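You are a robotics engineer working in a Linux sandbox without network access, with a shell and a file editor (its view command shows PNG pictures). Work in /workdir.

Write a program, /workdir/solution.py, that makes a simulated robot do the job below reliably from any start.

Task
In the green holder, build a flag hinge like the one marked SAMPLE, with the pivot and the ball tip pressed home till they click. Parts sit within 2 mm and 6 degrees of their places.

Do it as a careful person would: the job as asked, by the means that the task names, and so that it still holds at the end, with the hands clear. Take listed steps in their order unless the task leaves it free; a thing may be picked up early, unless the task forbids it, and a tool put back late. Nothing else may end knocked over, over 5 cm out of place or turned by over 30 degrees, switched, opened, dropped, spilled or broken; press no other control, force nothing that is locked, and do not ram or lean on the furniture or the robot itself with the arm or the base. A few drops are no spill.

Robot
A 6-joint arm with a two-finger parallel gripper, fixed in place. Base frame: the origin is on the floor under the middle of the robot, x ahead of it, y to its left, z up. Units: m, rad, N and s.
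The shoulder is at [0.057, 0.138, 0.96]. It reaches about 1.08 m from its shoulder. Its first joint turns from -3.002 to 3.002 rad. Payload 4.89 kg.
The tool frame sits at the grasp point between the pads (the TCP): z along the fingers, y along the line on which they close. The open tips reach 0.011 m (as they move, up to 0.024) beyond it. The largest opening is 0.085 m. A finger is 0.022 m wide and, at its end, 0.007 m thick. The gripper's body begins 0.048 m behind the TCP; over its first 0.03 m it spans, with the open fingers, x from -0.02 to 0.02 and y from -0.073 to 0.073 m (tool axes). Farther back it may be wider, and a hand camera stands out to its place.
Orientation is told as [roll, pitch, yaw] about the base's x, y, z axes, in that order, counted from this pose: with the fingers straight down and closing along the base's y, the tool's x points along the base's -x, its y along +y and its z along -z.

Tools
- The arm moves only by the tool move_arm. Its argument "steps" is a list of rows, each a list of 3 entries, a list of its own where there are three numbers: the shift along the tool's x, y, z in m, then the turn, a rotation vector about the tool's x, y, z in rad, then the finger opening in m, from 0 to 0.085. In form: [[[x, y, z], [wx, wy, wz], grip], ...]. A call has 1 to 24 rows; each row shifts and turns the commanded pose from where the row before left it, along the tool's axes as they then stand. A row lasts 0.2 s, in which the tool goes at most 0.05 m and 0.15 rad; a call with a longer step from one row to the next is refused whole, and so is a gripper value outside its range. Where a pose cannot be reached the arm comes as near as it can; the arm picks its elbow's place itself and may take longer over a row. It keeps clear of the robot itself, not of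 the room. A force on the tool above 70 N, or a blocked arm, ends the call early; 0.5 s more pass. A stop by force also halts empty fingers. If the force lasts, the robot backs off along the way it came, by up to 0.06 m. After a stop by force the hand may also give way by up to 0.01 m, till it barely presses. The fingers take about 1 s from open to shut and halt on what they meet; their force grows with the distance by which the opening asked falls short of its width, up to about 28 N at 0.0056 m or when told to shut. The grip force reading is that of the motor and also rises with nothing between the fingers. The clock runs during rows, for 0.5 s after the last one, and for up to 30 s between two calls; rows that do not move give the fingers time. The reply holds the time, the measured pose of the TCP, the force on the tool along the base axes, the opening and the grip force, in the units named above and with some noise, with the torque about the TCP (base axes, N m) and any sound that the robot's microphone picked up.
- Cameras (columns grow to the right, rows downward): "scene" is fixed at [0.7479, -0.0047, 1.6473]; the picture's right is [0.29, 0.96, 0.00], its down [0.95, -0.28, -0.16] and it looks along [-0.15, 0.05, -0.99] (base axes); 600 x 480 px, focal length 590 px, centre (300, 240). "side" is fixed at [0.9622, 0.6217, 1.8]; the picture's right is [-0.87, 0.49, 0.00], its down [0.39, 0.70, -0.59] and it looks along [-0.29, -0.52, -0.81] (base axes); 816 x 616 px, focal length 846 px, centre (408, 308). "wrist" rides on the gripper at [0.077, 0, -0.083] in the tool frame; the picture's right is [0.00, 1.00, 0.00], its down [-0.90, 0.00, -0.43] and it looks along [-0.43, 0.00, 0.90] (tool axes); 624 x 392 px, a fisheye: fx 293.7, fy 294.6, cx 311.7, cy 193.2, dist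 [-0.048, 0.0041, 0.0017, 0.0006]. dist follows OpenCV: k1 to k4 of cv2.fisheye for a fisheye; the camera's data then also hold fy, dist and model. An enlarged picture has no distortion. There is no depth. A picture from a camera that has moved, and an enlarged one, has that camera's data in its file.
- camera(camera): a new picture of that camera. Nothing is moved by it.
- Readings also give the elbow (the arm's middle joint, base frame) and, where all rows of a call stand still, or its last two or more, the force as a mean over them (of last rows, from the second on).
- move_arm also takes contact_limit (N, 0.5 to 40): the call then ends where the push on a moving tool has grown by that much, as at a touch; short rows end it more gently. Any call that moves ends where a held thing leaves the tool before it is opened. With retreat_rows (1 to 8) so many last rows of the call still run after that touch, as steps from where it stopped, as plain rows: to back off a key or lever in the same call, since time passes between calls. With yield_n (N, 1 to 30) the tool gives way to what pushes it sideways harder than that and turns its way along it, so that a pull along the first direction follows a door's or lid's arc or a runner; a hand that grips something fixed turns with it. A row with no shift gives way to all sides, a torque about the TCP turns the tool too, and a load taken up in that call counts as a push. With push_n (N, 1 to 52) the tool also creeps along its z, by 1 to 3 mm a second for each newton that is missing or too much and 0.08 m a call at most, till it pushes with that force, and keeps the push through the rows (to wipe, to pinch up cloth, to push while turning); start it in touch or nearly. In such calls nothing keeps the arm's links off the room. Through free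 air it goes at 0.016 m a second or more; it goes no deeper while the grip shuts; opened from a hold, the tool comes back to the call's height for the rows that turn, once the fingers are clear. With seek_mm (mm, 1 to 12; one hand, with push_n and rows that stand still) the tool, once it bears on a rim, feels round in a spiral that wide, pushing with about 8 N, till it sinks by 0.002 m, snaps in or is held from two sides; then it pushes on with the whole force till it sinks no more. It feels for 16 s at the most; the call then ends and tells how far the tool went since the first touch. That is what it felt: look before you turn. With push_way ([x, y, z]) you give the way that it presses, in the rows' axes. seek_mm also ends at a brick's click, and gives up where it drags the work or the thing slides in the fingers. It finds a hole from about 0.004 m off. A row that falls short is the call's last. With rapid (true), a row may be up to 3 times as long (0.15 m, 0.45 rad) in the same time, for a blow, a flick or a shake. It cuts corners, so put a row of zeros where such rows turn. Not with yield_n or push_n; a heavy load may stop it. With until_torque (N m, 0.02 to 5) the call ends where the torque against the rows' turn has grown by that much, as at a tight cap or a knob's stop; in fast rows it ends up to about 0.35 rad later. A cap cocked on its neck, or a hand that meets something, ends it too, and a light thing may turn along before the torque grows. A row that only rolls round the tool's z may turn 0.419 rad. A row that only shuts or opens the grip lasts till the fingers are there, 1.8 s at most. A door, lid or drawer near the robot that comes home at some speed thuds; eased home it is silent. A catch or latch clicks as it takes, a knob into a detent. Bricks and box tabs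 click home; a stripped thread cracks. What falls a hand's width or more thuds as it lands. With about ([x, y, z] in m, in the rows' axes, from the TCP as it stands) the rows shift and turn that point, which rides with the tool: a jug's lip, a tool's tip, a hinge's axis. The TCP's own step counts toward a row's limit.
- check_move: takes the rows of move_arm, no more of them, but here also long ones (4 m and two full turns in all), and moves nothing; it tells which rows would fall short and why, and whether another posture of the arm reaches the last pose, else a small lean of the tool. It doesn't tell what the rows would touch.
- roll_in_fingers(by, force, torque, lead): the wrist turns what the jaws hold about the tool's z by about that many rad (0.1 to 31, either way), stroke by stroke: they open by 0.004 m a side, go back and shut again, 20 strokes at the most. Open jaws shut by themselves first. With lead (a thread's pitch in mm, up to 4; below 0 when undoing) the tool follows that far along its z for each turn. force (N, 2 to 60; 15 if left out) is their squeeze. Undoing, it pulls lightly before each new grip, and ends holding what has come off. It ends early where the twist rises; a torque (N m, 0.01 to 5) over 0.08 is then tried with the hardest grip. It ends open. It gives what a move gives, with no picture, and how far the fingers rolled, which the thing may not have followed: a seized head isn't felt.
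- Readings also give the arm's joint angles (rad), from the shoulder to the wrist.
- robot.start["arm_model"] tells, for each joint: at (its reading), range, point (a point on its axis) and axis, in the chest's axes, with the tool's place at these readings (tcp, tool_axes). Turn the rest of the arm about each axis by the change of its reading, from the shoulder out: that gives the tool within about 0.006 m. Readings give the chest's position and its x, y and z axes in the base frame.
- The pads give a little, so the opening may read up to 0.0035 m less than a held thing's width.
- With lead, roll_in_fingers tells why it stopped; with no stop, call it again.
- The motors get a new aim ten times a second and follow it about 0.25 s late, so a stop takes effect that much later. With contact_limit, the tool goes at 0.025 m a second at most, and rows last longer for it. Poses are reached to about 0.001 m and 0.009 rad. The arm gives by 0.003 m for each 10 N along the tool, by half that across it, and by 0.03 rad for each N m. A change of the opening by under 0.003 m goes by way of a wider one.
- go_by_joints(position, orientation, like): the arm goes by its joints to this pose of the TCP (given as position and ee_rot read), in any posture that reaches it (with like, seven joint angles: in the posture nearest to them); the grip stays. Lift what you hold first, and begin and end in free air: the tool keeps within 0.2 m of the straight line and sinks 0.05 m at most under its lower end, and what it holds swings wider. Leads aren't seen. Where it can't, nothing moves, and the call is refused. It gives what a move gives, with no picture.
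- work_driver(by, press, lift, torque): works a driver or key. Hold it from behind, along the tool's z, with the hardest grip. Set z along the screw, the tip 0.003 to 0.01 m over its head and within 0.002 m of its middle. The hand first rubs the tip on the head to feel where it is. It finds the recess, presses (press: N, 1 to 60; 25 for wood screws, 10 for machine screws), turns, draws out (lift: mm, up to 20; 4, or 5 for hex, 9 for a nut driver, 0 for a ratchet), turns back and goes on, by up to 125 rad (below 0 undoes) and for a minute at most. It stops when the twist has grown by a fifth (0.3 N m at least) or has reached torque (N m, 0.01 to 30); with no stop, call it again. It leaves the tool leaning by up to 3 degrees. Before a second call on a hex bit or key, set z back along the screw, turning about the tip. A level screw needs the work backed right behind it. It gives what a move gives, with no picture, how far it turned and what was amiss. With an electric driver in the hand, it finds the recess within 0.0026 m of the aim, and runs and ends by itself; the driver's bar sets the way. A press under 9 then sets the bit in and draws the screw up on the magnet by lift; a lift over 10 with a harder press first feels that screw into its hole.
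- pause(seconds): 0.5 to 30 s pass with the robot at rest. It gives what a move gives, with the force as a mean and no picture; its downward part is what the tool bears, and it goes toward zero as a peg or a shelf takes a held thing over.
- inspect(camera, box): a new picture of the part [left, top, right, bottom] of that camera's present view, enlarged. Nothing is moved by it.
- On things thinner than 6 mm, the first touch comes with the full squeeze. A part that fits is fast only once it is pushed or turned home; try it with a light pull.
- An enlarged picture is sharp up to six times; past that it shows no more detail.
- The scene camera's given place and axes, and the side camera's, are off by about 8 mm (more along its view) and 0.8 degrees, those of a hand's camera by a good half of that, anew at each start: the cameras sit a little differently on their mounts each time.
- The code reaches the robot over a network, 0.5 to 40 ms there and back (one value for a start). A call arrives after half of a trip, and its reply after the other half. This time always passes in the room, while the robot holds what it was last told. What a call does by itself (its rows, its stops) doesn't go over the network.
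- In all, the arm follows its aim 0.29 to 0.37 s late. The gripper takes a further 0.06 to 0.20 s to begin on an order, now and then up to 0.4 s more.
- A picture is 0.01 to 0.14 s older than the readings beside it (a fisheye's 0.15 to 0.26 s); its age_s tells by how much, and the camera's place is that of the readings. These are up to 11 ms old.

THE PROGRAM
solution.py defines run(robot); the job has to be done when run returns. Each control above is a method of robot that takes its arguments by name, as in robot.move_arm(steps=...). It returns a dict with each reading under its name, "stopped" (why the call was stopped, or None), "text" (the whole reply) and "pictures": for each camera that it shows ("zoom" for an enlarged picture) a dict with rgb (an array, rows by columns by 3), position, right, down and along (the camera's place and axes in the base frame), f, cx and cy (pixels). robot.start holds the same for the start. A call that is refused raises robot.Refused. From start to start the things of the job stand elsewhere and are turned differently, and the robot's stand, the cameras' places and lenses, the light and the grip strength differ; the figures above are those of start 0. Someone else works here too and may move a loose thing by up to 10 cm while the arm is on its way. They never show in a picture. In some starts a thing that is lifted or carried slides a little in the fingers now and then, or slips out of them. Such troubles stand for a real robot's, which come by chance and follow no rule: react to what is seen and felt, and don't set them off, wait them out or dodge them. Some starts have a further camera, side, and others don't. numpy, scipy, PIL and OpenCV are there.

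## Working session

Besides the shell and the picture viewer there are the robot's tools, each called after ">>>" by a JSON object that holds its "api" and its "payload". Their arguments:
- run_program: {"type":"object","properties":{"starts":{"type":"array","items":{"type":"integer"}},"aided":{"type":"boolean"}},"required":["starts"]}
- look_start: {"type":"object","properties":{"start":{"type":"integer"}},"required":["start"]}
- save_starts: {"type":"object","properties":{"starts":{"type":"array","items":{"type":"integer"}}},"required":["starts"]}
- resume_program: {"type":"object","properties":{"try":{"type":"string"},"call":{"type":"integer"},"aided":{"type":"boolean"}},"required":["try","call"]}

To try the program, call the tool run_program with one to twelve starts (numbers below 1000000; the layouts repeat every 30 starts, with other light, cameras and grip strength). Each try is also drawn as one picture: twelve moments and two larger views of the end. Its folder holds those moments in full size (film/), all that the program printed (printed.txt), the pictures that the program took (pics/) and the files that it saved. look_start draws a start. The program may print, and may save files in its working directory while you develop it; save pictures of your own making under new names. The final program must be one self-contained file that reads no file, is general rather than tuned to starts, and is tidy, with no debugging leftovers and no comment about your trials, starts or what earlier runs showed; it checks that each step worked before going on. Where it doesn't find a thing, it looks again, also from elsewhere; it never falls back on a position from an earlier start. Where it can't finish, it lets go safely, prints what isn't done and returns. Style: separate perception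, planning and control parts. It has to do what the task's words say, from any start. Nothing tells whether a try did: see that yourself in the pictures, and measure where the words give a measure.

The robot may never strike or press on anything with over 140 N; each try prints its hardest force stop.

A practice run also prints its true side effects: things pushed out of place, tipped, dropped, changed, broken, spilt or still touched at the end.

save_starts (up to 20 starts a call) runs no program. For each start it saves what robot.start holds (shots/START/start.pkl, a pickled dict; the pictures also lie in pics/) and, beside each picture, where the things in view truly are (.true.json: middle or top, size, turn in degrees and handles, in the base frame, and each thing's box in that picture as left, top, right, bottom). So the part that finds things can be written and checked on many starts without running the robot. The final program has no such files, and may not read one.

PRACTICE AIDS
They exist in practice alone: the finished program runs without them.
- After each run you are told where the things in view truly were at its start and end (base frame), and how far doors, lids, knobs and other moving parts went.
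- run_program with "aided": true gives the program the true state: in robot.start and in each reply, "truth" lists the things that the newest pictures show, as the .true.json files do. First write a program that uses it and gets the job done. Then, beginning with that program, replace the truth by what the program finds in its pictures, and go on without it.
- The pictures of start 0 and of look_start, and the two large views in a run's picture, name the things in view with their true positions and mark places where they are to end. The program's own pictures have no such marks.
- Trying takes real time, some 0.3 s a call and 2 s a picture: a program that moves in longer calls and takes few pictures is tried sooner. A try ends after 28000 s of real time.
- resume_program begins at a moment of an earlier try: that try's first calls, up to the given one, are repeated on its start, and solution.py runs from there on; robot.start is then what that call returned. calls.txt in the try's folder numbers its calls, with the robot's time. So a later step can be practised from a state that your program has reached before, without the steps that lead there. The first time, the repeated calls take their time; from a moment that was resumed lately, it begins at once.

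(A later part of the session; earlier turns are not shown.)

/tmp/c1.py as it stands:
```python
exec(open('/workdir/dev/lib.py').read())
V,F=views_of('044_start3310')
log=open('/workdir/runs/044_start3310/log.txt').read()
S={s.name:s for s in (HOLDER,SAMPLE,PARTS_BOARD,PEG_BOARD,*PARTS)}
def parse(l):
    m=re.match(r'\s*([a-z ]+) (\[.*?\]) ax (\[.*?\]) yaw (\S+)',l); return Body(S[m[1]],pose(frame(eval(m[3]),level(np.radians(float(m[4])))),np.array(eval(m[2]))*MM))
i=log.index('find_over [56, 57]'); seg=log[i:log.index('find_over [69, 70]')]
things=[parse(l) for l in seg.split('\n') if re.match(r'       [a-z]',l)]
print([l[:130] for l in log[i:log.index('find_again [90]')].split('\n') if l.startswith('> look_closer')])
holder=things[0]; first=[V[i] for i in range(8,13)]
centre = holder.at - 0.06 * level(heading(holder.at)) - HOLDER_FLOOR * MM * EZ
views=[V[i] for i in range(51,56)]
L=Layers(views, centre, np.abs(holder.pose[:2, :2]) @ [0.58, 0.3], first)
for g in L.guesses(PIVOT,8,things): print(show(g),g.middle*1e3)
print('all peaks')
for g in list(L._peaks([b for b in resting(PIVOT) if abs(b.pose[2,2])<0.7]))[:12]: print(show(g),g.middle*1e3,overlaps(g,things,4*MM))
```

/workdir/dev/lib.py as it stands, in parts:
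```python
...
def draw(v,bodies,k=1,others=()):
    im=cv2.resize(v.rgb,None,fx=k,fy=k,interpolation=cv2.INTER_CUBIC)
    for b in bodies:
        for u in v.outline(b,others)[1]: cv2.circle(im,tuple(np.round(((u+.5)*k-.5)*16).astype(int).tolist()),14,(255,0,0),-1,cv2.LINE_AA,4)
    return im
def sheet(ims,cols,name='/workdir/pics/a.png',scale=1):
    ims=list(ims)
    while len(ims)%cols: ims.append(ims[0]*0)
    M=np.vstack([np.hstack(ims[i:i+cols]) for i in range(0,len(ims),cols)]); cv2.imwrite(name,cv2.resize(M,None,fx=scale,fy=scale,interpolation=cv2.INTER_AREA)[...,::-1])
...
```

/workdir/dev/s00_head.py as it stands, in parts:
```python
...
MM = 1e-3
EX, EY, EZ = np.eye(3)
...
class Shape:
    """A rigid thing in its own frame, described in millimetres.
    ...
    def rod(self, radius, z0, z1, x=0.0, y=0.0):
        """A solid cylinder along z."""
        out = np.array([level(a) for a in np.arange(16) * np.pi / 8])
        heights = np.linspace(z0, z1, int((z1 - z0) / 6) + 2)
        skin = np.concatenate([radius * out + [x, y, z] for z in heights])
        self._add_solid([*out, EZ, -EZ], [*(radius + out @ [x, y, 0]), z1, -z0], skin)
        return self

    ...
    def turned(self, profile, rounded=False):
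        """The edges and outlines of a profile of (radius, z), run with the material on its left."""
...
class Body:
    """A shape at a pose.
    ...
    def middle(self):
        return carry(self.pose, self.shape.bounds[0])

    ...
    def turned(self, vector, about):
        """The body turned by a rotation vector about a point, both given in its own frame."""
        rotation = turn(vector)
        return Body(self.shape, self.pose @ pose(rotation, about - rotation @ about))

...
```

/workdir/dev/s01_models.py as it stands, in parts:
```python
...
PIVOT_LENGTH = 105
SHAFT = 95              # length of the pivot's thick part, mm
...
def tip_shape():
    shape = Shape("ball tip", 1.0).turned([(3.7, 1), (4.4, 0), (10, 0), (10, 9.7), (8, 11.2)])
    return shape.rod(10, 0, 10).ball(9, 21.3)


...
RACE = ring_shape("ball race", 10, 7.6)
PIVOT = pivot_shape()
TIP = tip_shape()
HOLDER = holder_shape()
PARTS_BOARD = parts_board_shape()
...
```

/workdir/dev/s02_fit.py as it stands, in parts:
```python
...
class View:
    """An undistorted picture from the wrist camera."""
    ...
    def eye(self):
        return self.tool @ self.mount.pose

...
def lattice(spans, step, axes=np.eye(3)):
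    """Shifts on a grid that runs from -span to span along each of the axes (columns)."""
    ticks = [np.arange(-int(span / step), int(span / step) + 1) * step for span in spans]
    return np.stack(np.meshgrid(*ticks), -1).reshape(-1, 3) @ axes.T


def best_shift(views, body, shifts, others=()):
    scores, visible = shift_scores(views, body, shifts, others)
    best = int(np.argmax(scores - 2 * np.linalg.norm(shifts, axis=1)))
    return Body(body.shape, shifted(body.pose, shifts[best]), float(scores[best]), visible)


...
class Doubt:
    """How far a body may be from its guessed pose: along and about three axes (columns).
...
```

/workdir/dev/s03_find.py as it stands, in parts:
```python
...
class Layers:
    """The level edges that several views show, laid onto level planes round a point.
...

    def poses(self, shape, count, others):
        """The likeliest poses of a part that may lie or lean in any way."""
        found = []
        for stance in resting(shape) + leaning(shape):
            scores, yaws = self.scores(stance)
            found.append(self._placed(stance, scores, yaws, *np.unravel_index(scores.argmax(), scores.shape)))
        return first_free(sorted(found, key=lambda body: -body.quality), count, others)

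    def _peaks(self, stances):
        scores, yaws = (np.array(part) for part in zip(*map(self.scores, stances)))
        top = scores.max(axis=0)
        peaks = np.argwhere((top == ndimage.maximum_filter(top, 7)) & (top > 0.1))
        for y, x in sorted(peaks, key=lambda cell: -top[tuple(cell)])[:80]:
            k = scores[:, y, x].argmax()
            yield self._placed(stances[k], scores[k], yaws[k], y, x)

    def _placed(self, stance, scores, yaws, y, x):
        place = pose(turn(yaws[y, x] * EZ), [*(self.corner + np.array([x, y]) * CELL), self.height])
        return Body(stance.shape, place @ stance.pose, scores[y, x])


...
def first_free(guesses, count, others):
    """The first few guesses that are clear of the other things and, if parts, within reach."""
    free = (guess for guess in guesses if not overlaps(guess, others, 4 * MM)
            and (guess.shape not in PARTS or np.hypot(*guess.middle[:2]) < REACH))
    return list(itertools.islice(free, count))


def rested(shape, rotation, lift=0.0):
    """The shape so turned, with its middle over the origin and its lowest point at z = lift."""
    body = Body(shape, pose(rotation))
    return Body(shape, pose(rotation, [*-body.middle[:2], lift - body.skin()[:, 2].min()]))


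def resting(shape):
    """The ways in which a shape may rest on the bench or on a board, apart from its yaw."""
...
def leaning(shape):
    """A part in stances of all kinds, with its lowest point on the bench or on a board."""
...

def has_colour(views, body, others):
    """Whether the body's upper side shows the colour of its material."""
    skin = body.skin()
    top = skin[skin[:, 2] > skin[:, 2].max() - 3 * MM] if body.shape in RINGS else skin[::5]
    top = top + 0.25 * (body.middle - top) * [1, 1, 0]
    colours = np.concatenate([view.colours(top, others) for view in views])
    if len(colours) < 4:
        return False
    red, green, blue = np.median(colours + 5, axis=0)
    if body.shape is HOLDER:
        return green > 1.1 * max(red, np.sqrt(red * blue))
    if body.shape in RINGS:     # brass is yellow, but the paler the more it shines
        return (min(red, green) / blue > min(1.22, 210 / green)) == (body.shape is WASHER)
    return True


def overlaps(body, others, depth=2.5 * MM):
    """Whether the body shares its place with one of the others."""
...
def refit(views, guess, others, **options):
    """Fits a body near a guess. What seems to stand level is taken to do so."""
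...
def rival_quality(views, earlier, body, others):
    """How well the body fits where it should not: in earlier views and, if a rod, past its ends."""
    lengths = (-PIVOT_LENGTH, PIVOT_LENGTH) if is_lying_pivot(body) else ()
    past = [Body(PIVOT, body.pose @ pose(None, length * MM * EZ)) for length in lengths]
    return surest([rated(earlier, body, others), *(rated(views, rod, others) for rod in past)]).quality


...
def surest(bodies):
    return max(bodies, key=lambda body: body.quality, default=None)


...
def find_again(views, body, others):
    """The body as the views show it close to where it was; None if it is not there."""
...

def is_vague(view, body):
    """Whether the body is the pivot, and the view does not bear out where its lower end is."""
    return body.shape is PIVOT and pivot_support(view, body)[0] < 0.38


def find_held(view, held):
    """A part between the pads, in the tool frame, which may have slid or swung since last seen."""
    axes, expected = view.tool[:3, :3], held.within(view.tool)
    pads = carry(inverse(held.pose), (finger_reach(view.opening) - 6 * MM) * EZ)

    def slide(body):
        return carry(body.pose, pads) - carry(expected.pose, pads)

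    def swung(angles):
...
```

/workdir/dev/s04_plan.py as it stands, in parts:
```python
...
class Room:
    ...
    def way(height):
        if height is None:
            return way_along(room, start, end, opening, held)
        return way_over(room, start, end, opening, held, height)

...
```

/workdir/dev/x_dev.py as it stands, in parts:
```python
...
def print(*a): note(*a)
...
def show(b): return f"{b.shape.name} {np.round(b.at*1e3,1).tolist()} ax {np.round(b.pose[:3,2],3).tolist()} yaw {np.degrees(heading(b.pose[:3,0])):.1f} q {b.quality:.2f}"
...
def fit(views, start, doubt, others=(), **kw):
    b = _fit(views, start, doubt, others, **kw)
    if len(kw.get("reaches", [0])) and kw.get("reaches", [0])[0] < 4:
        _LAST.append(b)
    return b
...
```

View /workdir/pics/a.png

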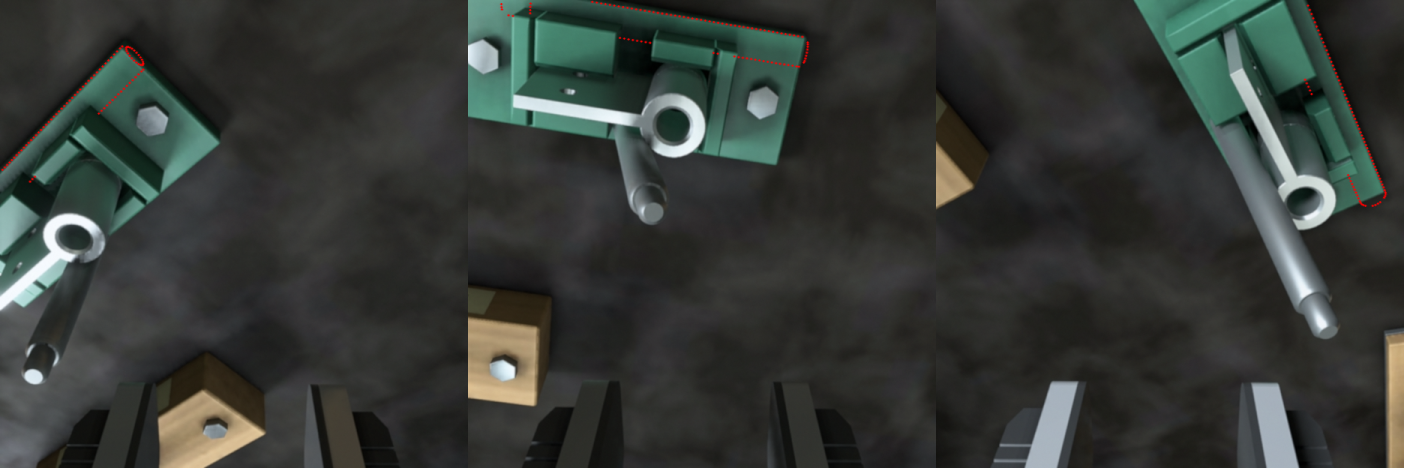

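```bash
cd /workdir/dev; mkdir -p bak44; cp s0*.py bak44/; cat x_resume.py x_p.py x_drop.py; sed -n 100,297p s00_head.py; sed -n 1,50p s01_models.py
```

```text
# dev test: takes up try 032_start394 after its first washer was let go
_init = Job.__init__
def _init2(s, robot):
    if "wrist" not in robot.start.get("pictures", {}):
        robot.start = dict(robot.start, pictures=robot.r.camera(camera="wrist")["pictures"])
    _init(s, robot)
    s.eyes.mount.pose = np.array([[0.004942128940899764, -0.8992476281664045, -0.43741202383865446, 0.07330581971891004], [0.99997454147723, 0.0021927720854053845, 0.006790298077820972, -0.0003710554181649432], [-0.005147014565329274, -0.4374344465033334, 0.8992355716125706, -0.08864494267202806], [0.0, 0.0, 0.0, 1.0]])
    s.holder = Body(HOLDER, pose(turn(np.radians(-89.9) * EZ), [0.8102, -0.0653, 0.7584]))
    s.height = s.holder.at[2] - 0.008; s.fixtures = [s.holder]
    s.built = [seat_of(s.holder, *h) for h in HINGE[:2]]; s.taken = s.felt = True; s.arm.heard = "snap"
Job.__init__ = _init2
DROP_CHANCE = (0, 0.5, 0.7, 0.7, 0.3, 0, 0.5)

# dev stress test: let parts fall on the way
_rng = np.random.default_rng(int(_time.time() * 1000) % 2**32)
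_DROP = {k: _rng.random() < p for k, p in enumerate(DROP_CHANCE)}
_go = Job.go
def _go2(s, tool):
    k = len(s.built)
    if s.held and _DROP.get(k) and gap(s.arm.aim, tool)[0] > 0.08:
        _DROP[k] = False
        rows = [p for leg in plan_way(s.room(), s.arm.aim, tool, s.arm.opening, s.held) for p in leg + leg[-1:]]
        cut = min(int(_rng.integers(2, max(3, len(rows) - 3))), 21)
        poses = [s.arm.aim, *rows[:cut + 3]]
        steps = [inverse(a) @ b for a, b in itertools.pairwise(poses)]
        r = [[q[:3, 3].tolist(), turn_vector(q[:3, :3]).tolist(), 0.0 if i < cut else s.arm.opening + 0.005] for i, q in enumerate(steps)]
        s.arm._read(s.arm.call("move_arm", steps=r)); s.arm._track_aim(poses[-1], True); s.arm.order = 0; s.held = None
        note("DROP", k, "row", cut, "of", len(rows), np.round(poses[cut][:3, 3], 3))
        raise Trouble("dropped for a test")
    return _go(s, tool)
Job.go = _go2
_tb = Job.take_bearings
def _tb2(s, attempt):
    tail = [l for l in _LOG if l.startswith("Mishap")][-2:]
    if len(tail) == 2 and tail[0] == tail[1] and "test" not in tail[0] and "fingers" not in tail[0] and "held" not in tail[0]:
        raise Trouble(tail[0][8:-1])
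    return _tb(s, attempt)
Job.take_bearings = _tb2
    return all(np.less(gap(a, b), (distance, angle)))


def between(a, b, share):
    rotation = a[:3, :3] @ turn(share * turn_vector(a[:3, :3].T @ b[:3, :3]))
    return pose(rotation, a[:3, 3] + share * (b[:3, 3] - a[:3, 3]))


class Shape:
    """A rigid thing in its own frame, described in millimetres.

    It holds sampled edges with the normals of the faces that meet there, turned surfaces whose
    outlines depend on the viewpoint, and convex solids for hiding edges and keeping clear.
    """

    def __init__(self, name, spacing=1.5):
        self.name = name
        self.spacing = spacing
        self.edges = np.zeros((0, 4, 3))    # point, tangent and two face normals
        self.sharp = np.zeros(0, bool)      # a rounded edge shows only as an outline
        self.cones = []                     # r0, z0, r1, z1 about the z axis
        self.balls = []                     # radius, height of the centre
        self.solids = []                    # outward normals, offsets, centre, bounding radius
        self.skin = np.zeros((0, 3))        # points spread over the surface

    def _add_edges(self, points, tangents, first, second, sharp=True):
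        self.sharp = np.append(self.sharp, [sharp] * len(points))
        rows = np.broadcast_arrays(points * MM, unit(tangents), unit(first), unit(second))
        self.edges = np.concatenate([self.edges, np.stack(rows, axis=1)])

    def _add_solid(self, normals, offsets, skin):
        centre = (skin.min(0) + skin.max(0)) / 2
        radius = np.linalg.norm(skin - centre, axis=1).max()
        self.solids.append((np.array(normals, float), np.array(offsets, float) * MM,
                            centre * MM, radius * MM))
        self.skin = np.concatenate([self.skin, skin * MM])

    def line(self, a, b, first, second):
        a, b = np.array(a, float), np.array(b, float)
        count = max(2, round(np.linalg.norm(b - a) / self.spacing))
        share = (np.arange(count)[:, None] + 0.5) / count
        self._add_edges(a + share * (b - a), b - a, first, second)
        return self

    def circle(self, radius, centre, first, second, axis=EZ, sharp=True):
        """A round edge; the face normals are given as (outward, along the axis)."""
        count = max(10, round(2 * np.pi * radius / (0.7 * self.spacing)))
        angles = (np.arange(count) + 0.5) * 2 * np.pi / count
        out = np.column_stack([np.cos(angles), np.sin(angles), 0 * angles]) @ frame(axis, EX).T
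        self._add_edges(np.array(centre, float) + radius * out, np.cross(axis, out),
                        first[0] * out + first[1] * axis, second[0] * out + second[1] * axis, sharp)
        return self

    def rod(self, radius, z0, z1, x=0.0, y=0.0):
        """A solid cylinder along z."""
        out = np.array([level(a) for a in np.arange(16) * np.pi / 8])
        heights = np.linspace(z0, z1, int((z1 - z0) / 6) + 2)
        skin = np.concatenate([radius * out + [x, y, z] for z in heights])
        self._add_solid([*out, EZ, -EZ], [*(radius + out @ [x, y, 0]), z1, -z0], skin)
        return self

    def block(self, xs, ys, zs):
        """A solid box."""
        axes = [np.linspace(a, b, int((b - a) / 6) + 2) for a, b in (xs, ys, zs)]
        grid = np.stack(np.meshgrid(*axes), -1).reshape(-1, 3)
        low, high = np.array([xs, ys, zs], float).T
        outer = (np.isclose(grid, low) | np.isclose(grid, high)).any(axis=1)
        self._add_solid([*np.eye(3), *-np.eye(3)], [*high, *-low], grid[outer])
        return self

    def box(self, xs, ys, zs, without=()):
        """A solid box with its edges, less those of the faces named like '-z' in without."""
        spans = np.array([xs, ys, zs], float)
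        for i, j in ((0, 1), (0, 2), (1, 2)):
            for u, v in itertools.product((0, 1), repeat=2):
                if {"-+"[u] + "xyz"[i], "-+"[v] + "xyz"[j]} & set(without):
                    continue
                ends = spans.T.copy()
                ends[:, i], ends[:, j] = spans[i, u], spans[j, v]
                self.line(*ends, np.eye(3)[i] * (2 * u - 1), np.eye(3)[j] * (2 * v - 1))
        return self.block(xs, ys, zs)

    def turned(self, profile, rounded=False):
        """The edges and outlines of a profile of (radius, z), run with the material on its left."""
        profile = np.array(profile, float)
        steps = np.diff(profile, axis=0)
        normals = unit(np.column_stack([steps[:, 1], -steps[:, 0]]))
        for i in range(1, len(profile) - 1):
            first, second = normals[i - 1:i + 1]
            sharp = not rounded or min(first[0], second[0]) < 0.5
            self.circle(profile[i, 0], (0, 0, profile[i, 1]), first, second, sharp=sharp)
        for i, step in enumerate(steps):
            if step[1] > 2.5:
                self.cones.append(np.concatenate(profile[i:i + 2]) * MM)
        return self

    def ball(self, radius, z):
        self.balls.append((radius * MM, z * MM))
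        out = unit([d for d in itertools.product((-1, 0, 1), repeat=3) if any(d)])
        self._add_solid(out, 0.96 * radius + out[:, 2] * z, radius * out + [0, 0, z])
        return self

    def bounds(self):
        """The middle of the finished shape and its radius about that."""
        middle = (self.skin.min(0) + self.skin.max(0)) / 2
        return middle, float(np.linalg.norm(self.skin - middle, axis=1).max())

    def outline(self, eye):
        """Points and tangents of the edges and outlines that face an eye in the shape's frame."""
        rays = unit(eye - self.edges[:, 0])
        faces = np.einsum("ij,ikj->ik", rays, self.edges[:, 2:])
        facing = (faces.max(axis=1) > 0.06) & (self.sharp | (faces.min(axis=1) < 0))
        points, tangents = [self.edges[facing, 0]], [self.edges[facing, 1]]
        away, bearing = np.hypot(eye[0], eye[1]), heading(eye)
        for r0, z0, r1, z1 in self.cones:
            grazing = r0 + (r1 - r0) * (eye[2] - z0) / (z1 - z0)
            if abs(grazing) < 0.95 * away:
                count = max(2, round((z1 - z0) / MM / self.spacing))
                share = (np.arange(count)[:, None] + 0.5) / count
                for side in (-1, 1):
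                    out = level(bearing + side * np.arccos(grazing / away))
                    a, b = r0 * out + z0 * EZ, r1 * out + z1 * EZ
                    points.append(a + share * (b - a))
                    tangents.append(np.tile(unit(b - a), (count, 1)))
        for radius, z in self.balls:
            ray = eye - z * EZ
            sine = radius / np.linalg.norm(ray)
            axes = frame(ray, np.cross(ray, [0.3, 0.5, 0.1]))
            angles = np.arange(0, 2 * np.pi, 0.7 * self.spacing * MM / radius)
            out = np.column_stack([np.cos(angles), np.sin(angles)]) @ axes[:, :2].T
            points.append(z * EZ + radius * (sine * axes[:, 2] + np.sqrt(1 - sine ** 2) * out))
            tangents.append(np.cross(axes[:, 2], out))
        return np.concatenate(points), np.concatenate(tangents)

    def hides(self, points, eye, shrink):
        """Which points the solids, made smaller by shrink, hide from the eye (own frame)."""
        hidden = np.zeros(len(points), bool)
        rays = eye - points
        for normals, offsets, centre, radius in self.solids:
            if (normals @ eye - offsets).max() < 12 * MM:
                continue    # the camera's own housing
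            near = np.flatnonzero(np.linalg.norm(np.cross(unit(rays), centre - points), axis=1) < radius)
            room = offsets - shrink - points[near] @ normals.T
            rate = rays[near] @ normals.T
            limit = room / np.where(np.abs(rate) < 1e-12, 1e-12, rate)
            enter = np.where(rate <= -1e-12, limit, 0).max(axis=1, initial=0)
            leave = np.where(rate > -1e-12, limit, 1).min(axis=1, initial=1)
            hidden[near[enter < leave]] = True
        return hidden

    def distance(self, points):
        """Lower bound of each point's distance from the solids (own frame); negative inside."""
        return np.min([(points @ n.T - d).max(axis=1) for n, d, _, _ in self.solids], axis=0)


class Body:
    """A shape at a pose.

    If it was fitted to pictures, so many points of its outline should be visible in them, and
    its quality is the share of those at which they do show an edge.
    """

    def __init__(self, shape, where, quality=0.0, visible=0):
        self.shape, self.pose, self.quality, self.visible = shape, where, quality, visible

    @property
    def evidence(self):
        """How much the pictures speak for this pose; parts that it would hide count for nothing."""
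        return (self.quality - 0.4) * self.visible

    @property
    def at(self):
        return self.pose[:3, 3]

    @property
    def middle(self):
        return carry(self.pose, self.shape.bounds[0])

    @property
    def radius(self):
        return self.shape.bounds[1]

    def skin(self):
        return carry(self.pose, self.shape.skin)

    def distance(self, points):
        return self.shape.distance(carry(inverse(self.pose), points))

    def turned(self, vector, about):
        """The body turned by a rotation vector about a point, both given in its own frame."""
        rotation = turn(vector)
        return Body(self.shape, self.pose @ pose(rotation, about - rotation @ about))

    def within(self, outer):
        """The body, given in the frame outer, in the frame that outer is given in."""
        return Body(self.shape, outer @ self.pose, self.quality, self.visible)


KNUCKLE = 46            # height of a wing's knuckle, mm
BORE_FLOOR = 12         # height of the bottom of the short wing's blind bore, mm
PIVOT_LENGTH = 105
SHAFT = 95              # length of the pivot's thick part, mm
BOARD_TOP = 10          # thickness of the wooden boards, mm
HOLDER_FLOOR = 8        # thickness of the holder's base, mm
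HOLDER_WALL = 16


def wing_shape(name, length, leaf, holes, blind):
    """Knuckle along z from its lower end, leaf along x."""
    mouth = [(6.25, KNUCKLE), (5.25, KNUCKLE - 1), (5.25, KNUCKLE - 2)]
    foot = [(0, 0)] if blind else [(r, KNUCKLE - z) for r, z in mouth[::-1]]
    shape = Shape(name).turned([*foot, (10, 0), (10, KNUCKLE), *mouth]).rod(10, 0, KNUCKLE)
    shape.box((10, length), (-2, 2), leaf, without=["-x"])
    for (x, z), side in itertools.product(holes, (-1, 1)):
        shape.circle(2.9, (x, 2 * side, z), (0, side), (0, side), EY)
    if blind:
        shape.circle(10, (0, 0, BORE_FLOOR), (1, 0), (1, 0))
    return shape


def ring_shape(name, radius, height):
    profile = [(5.25, 1), (5.8, 0), (radius, 0), (radius, height), (5.8, height), (5.25, height - 1)]
    return Shape(name, 1.0).turned(profile).rod(radius, 0, height)


def pivot_shape():
    shape = Shape("pivot").rod(5, 0, SHAFT).rod(3.5, SHAFT, PIVOT_LENGTH)
    shape.turned([(0, 0), (3.8, 0), (5, 1.2), (5, SHAFT - 1), (4.3, SHAFT), (0, SHAFT)], rounded=True)
    return shape.turned([(3.5, SHAFT), (3.5, 103.7), (2.3, PIVOT_LENGTH), (0, PIVOT_LENGTH)], rounded=True)


def tip_shape():
    shape = Shape("ball tip", 1.0).turned([(3.7, 1), (4.4, 0), (10, 0), (10, 9.7), (8, 11.2)])
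    return shape.rod(10, 0, 10).ball(9, 21.3)


def holder_shape():
    """Origin on the floor of the pocket under the knuckle's axis, x along the leaf's slot."""
    shape = Shape("holder", 2.0).box((-41.8, 79.8), (-23.8, 23.8), (-HOLDER_FLOOR, 0))
    wall = (0, HOLDER_WALL + 0.2)
    for side in (-1, 1):
        shape.box((-10.25, 10.25), sorted((12.4 * side, 18 * side)), wall, without=["-z"])
        shape.box((22.3, 48.4), sorted((4.35 * side, 18 * side)), wall, without=["-z"])
        shape.box(sorted((19 + 31.5 * side, 19 + 37 * side)), (-18, 18), wall, without=["-z"])
        for x0, x1 in ((-18, 10), (22, 56)):
            shape.line((x0, 18 * side, 0), (x1, 18 * side, 0), side * EY, side * EY)
        shape.line((19 + 37 * side, -18, 0), (19 + 37 * side, 18, 0), side * EX, side * EX)
```

```bash
cd /workdir/dev; python - <<'E'
def edit(name,*pairs):
    t=open(name).read()
    for a,b in pairs:
        assert t.count(a)==1,(name,a)
        t=t.replace(a,b)
    open(name,'w').write(t)
p=open('s03_find.py').read()
edit('s03_find.py',
(p[p.index('    def poses(self, shape, count, others):'):p.index('    def _peaks(self, stances):')],
'''    def poses(self, shape, count, others):
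        """The likeliest poses of a part that may lie or lean in any way."""
        return first_free(self.best_places(resting(shape) + leaning(shape)), count, others)

    def best_places(self, stances):
        """Each stance at its best place, the likeliest first."""
        found = []
        for stance in stances:
            scores, yaws = self.scores(stance)
            found.append(self._placed(stance, scores, yaws, *np.unravel_index(scores.argmax(), scores.shape)))
        return sorted(found, key=lambda body: -body.quality)

'''),
('''def has_colour(views, body, others):
''','''def propped_pivots(views, layers, others):
    """The likeliest poses of a pivot that leans steeply on something: its head first, then its slant."""
    places = layers.best_places([rested(PIVOT, np.eye(3), lift * MM) for lift in range(-16, 28, 2)])
    heads = [best_shift(views, Body(PIVOT_HEAD, place.pose), lattice([4 * MM] * 3, MM)) for place in places]
    upright = Body(PIVOT, surest(fit(views, head, Doubt(3 * MM, 0.2)) for head in heads).pose)
    slanted = [best_shift(views, upright.turned(slant, SHAFT * MM * EZ), np.zeros((1, 3)), others)
               for slant in lattice((0.24, 0.24, 0), 0.04)]
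    return sorted(slanted, key=lambda body: -body.evidence)[:3]


def has_colour(views, body, others):
'''),
(p[p.index('def is_vague(view, body):'):p.index('def find_held(view, held):')],
'''def blended(views):
    """One view of what stays in place in several: the hand and what it holds, but not what is behind."""
    view = views[0]
    rgb = np.median([other.rgb for other in views], axis=0).astype(np.uint8)
    picture = dict(rgb=rgb, f=view.f, cx=view.centre[0] + 0.5, cy=view.centre[1] + 0.5)
    return View(picture, view.tool, view.opening, view.mount)


'''))
m=open('s01_models.py').read()
edit('s01_models.py',
(m[m.index('def pivot_shape():'):m.index('def tip_shape():')],
'''def pivot_shape(start=0):
    """Along z from its lower end; with a start (mm), only what is above that."""
    shape = Shape("pivot").rod(5, start, SHAFT).rod(3.5, SHAFT, PIVOT_LENGTH)
    foot = [(5, start)] if start else [(0, 0), (3.8, 0), (5, 1.2)]
    shape.turned([*foot, (5, SHAFT - 1), (4.3, SHAFT), (0, SHAFT)], rounded=True)
    return shape.turned([(3.5, SHAFT), (3.5, 103.7), (2.3, PIVOT_LENGTH), (0, PIVOT_LENGTH)], rounded=True)


'''),
("PIVOT = pivot_shape()\n","PIVOT = pivot_shape()\nPIVOT_HEAD = pivot_shape(SHAFT - 12)\n"))
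E
cat > /tmp/c3.py <<'E'
exec(open('/tmp/c1.py').read().split("print([l[:130]")[0])
first=[V[i] for i in range(8,13)]; H=0.75; ims=[]
for idx,h in (((61,62,63),'pivot [1007.6, 187.6, 765.0] ax [-0.758, -0.652, 0.0] yaw -49.3'),((58,59,60),'pivot [877.8, 139.4, 760.0] ax [0.0, 0.0, 1.0] yaw 0.0')):
    hint=parse(h); views=[V[i] for i in idx]
    centre, half = np.array([*hint.middle[:2], H]), hint.radius + 0.035
    L=Layers(views,centre,half,first); t=time.time(); gs=propped_pivots(views,L,things); print(time.time()-t); R=[]
    for g in L.best_places([rested(PIVOT, np.eye(3), lift * MM) for lift in range(-16, 28, 2)])[:5]: print('   ',show(g))
    for g in gs:
        b=surest([refit(views,g,things,reaches=(4,3,2,1.5)),refit(views,g,things)]); R.append(b)
        print(show(g),'->',show(b),'rival %.2f'%rival_quality(views,first,b,things),overlaps(b,things))
    b=surest(R); f=find_again(views,b,things); print(f and show(f))
    ims+=[draw(v,[b],others=things) for v in views]
sheet(ims,3,scale=0.7)
E
python /tmp/c3.py; grep -l "pivot was not found" /workdir/runs/*/log.txt
```

```text
2.524163007736206
    pivot [890.06 135.63 770.  ] axis [0. 0. 1.] yaw 0.0 q 0.36
    pivot [888.06 135.63 772.  ] axis [0. 0. 1.] yaw 0.0 q 0.36
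    pivot [890.06 135.63 766.  ] axis [0. 0. 1.] yaw 0.0 q 0.35
    pivot [892.06 135.63 762.  ] axis [0. 0. 1.] yaw 0.0 q 0.33
    pivot [888.06 135.63 774.  ] axis [0. 0. 1.] yaw 0.0 q 0.33
pivot [911.96 104.38 784.22] axis [-0.268  0.323  0.908] yaw 2.2 q 0.39 -> pivot [911.3  101.86 785.1 ] axis [-0.259  0.361  0.896] yaw 2.0 q 0.28 rival 0.07 False
pivot [909.   126.38 778.57] axis [-0.236  0.091  0.967] yaw 0.3 q 0.30 -> pivot [907.4  122.4  783.31] axis [-0.222  0.126  0.967] yaw 0.2 q 0.31 rival 0.03 False
pivot [909.05 130.15 778.3 ] axis [-0.237  0.051  0.97 ] yaw 0.0 q 0.29 -> pivot [907.45 122.51 783.01] axis [-0.222  0.124  0.967] yaw -0.0 q 0.31 rival 0.02 False
None
3.2986440658569336
    pivot [914.06 133.66 756.  ] axis [0. 0. 1.] yaw 0.0 q 0.22
    pivot [916.06 133.66 754.  ] axis [0. 0. 1.] yaw 0.0 q 0.21
    pivot [878.06  59.66 760.  ] axis [0. 0. 1.] yaw 0.0 q 0.21
    pivot [912.06 133.66 758.  ] axis [0. 0. 1.] yaw 0.0 q 0.20
    pivot [876.06  59.66 762.  ] axis [0. 0. 1.] yaw 0.0 q 0.20
pivot [926.36 116.68 759.37] axis [-0.133  0.165  0.977] yaw 0.9 q 0.69 -> pivot [926.75 117.1  759.41] axis [-0.137  0.161  0.977] yaw 0.9 q 0.71 rival 0.00 False
pivot [930.13 120.51 759.39] axis [-0.172  0.125  0.977] yaw 1.2 q 0.55 -> pivot [926.76 117.1  759.41] axis [-0.137  0.161  0.977] yaw 0.9 q 0.71 rival 0.00 False
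pivot [930.11 116.75 759.95] axis [-0.172  0.165  0.971] yaw 1.2 q 0.52 -> pivot [926.75 117.1  759.41] axis [-0.137  0.161  0.977] yaw 0.9 q 0.71 rival 0.00 False
pivot [926.75 117.1  759.41] axis [-0.137  0.161  0.977] yaw 0.9 q 0.71
/workdir/runs/023_start63/log.txt
/workdir/runs/024_start66/log.txt
```

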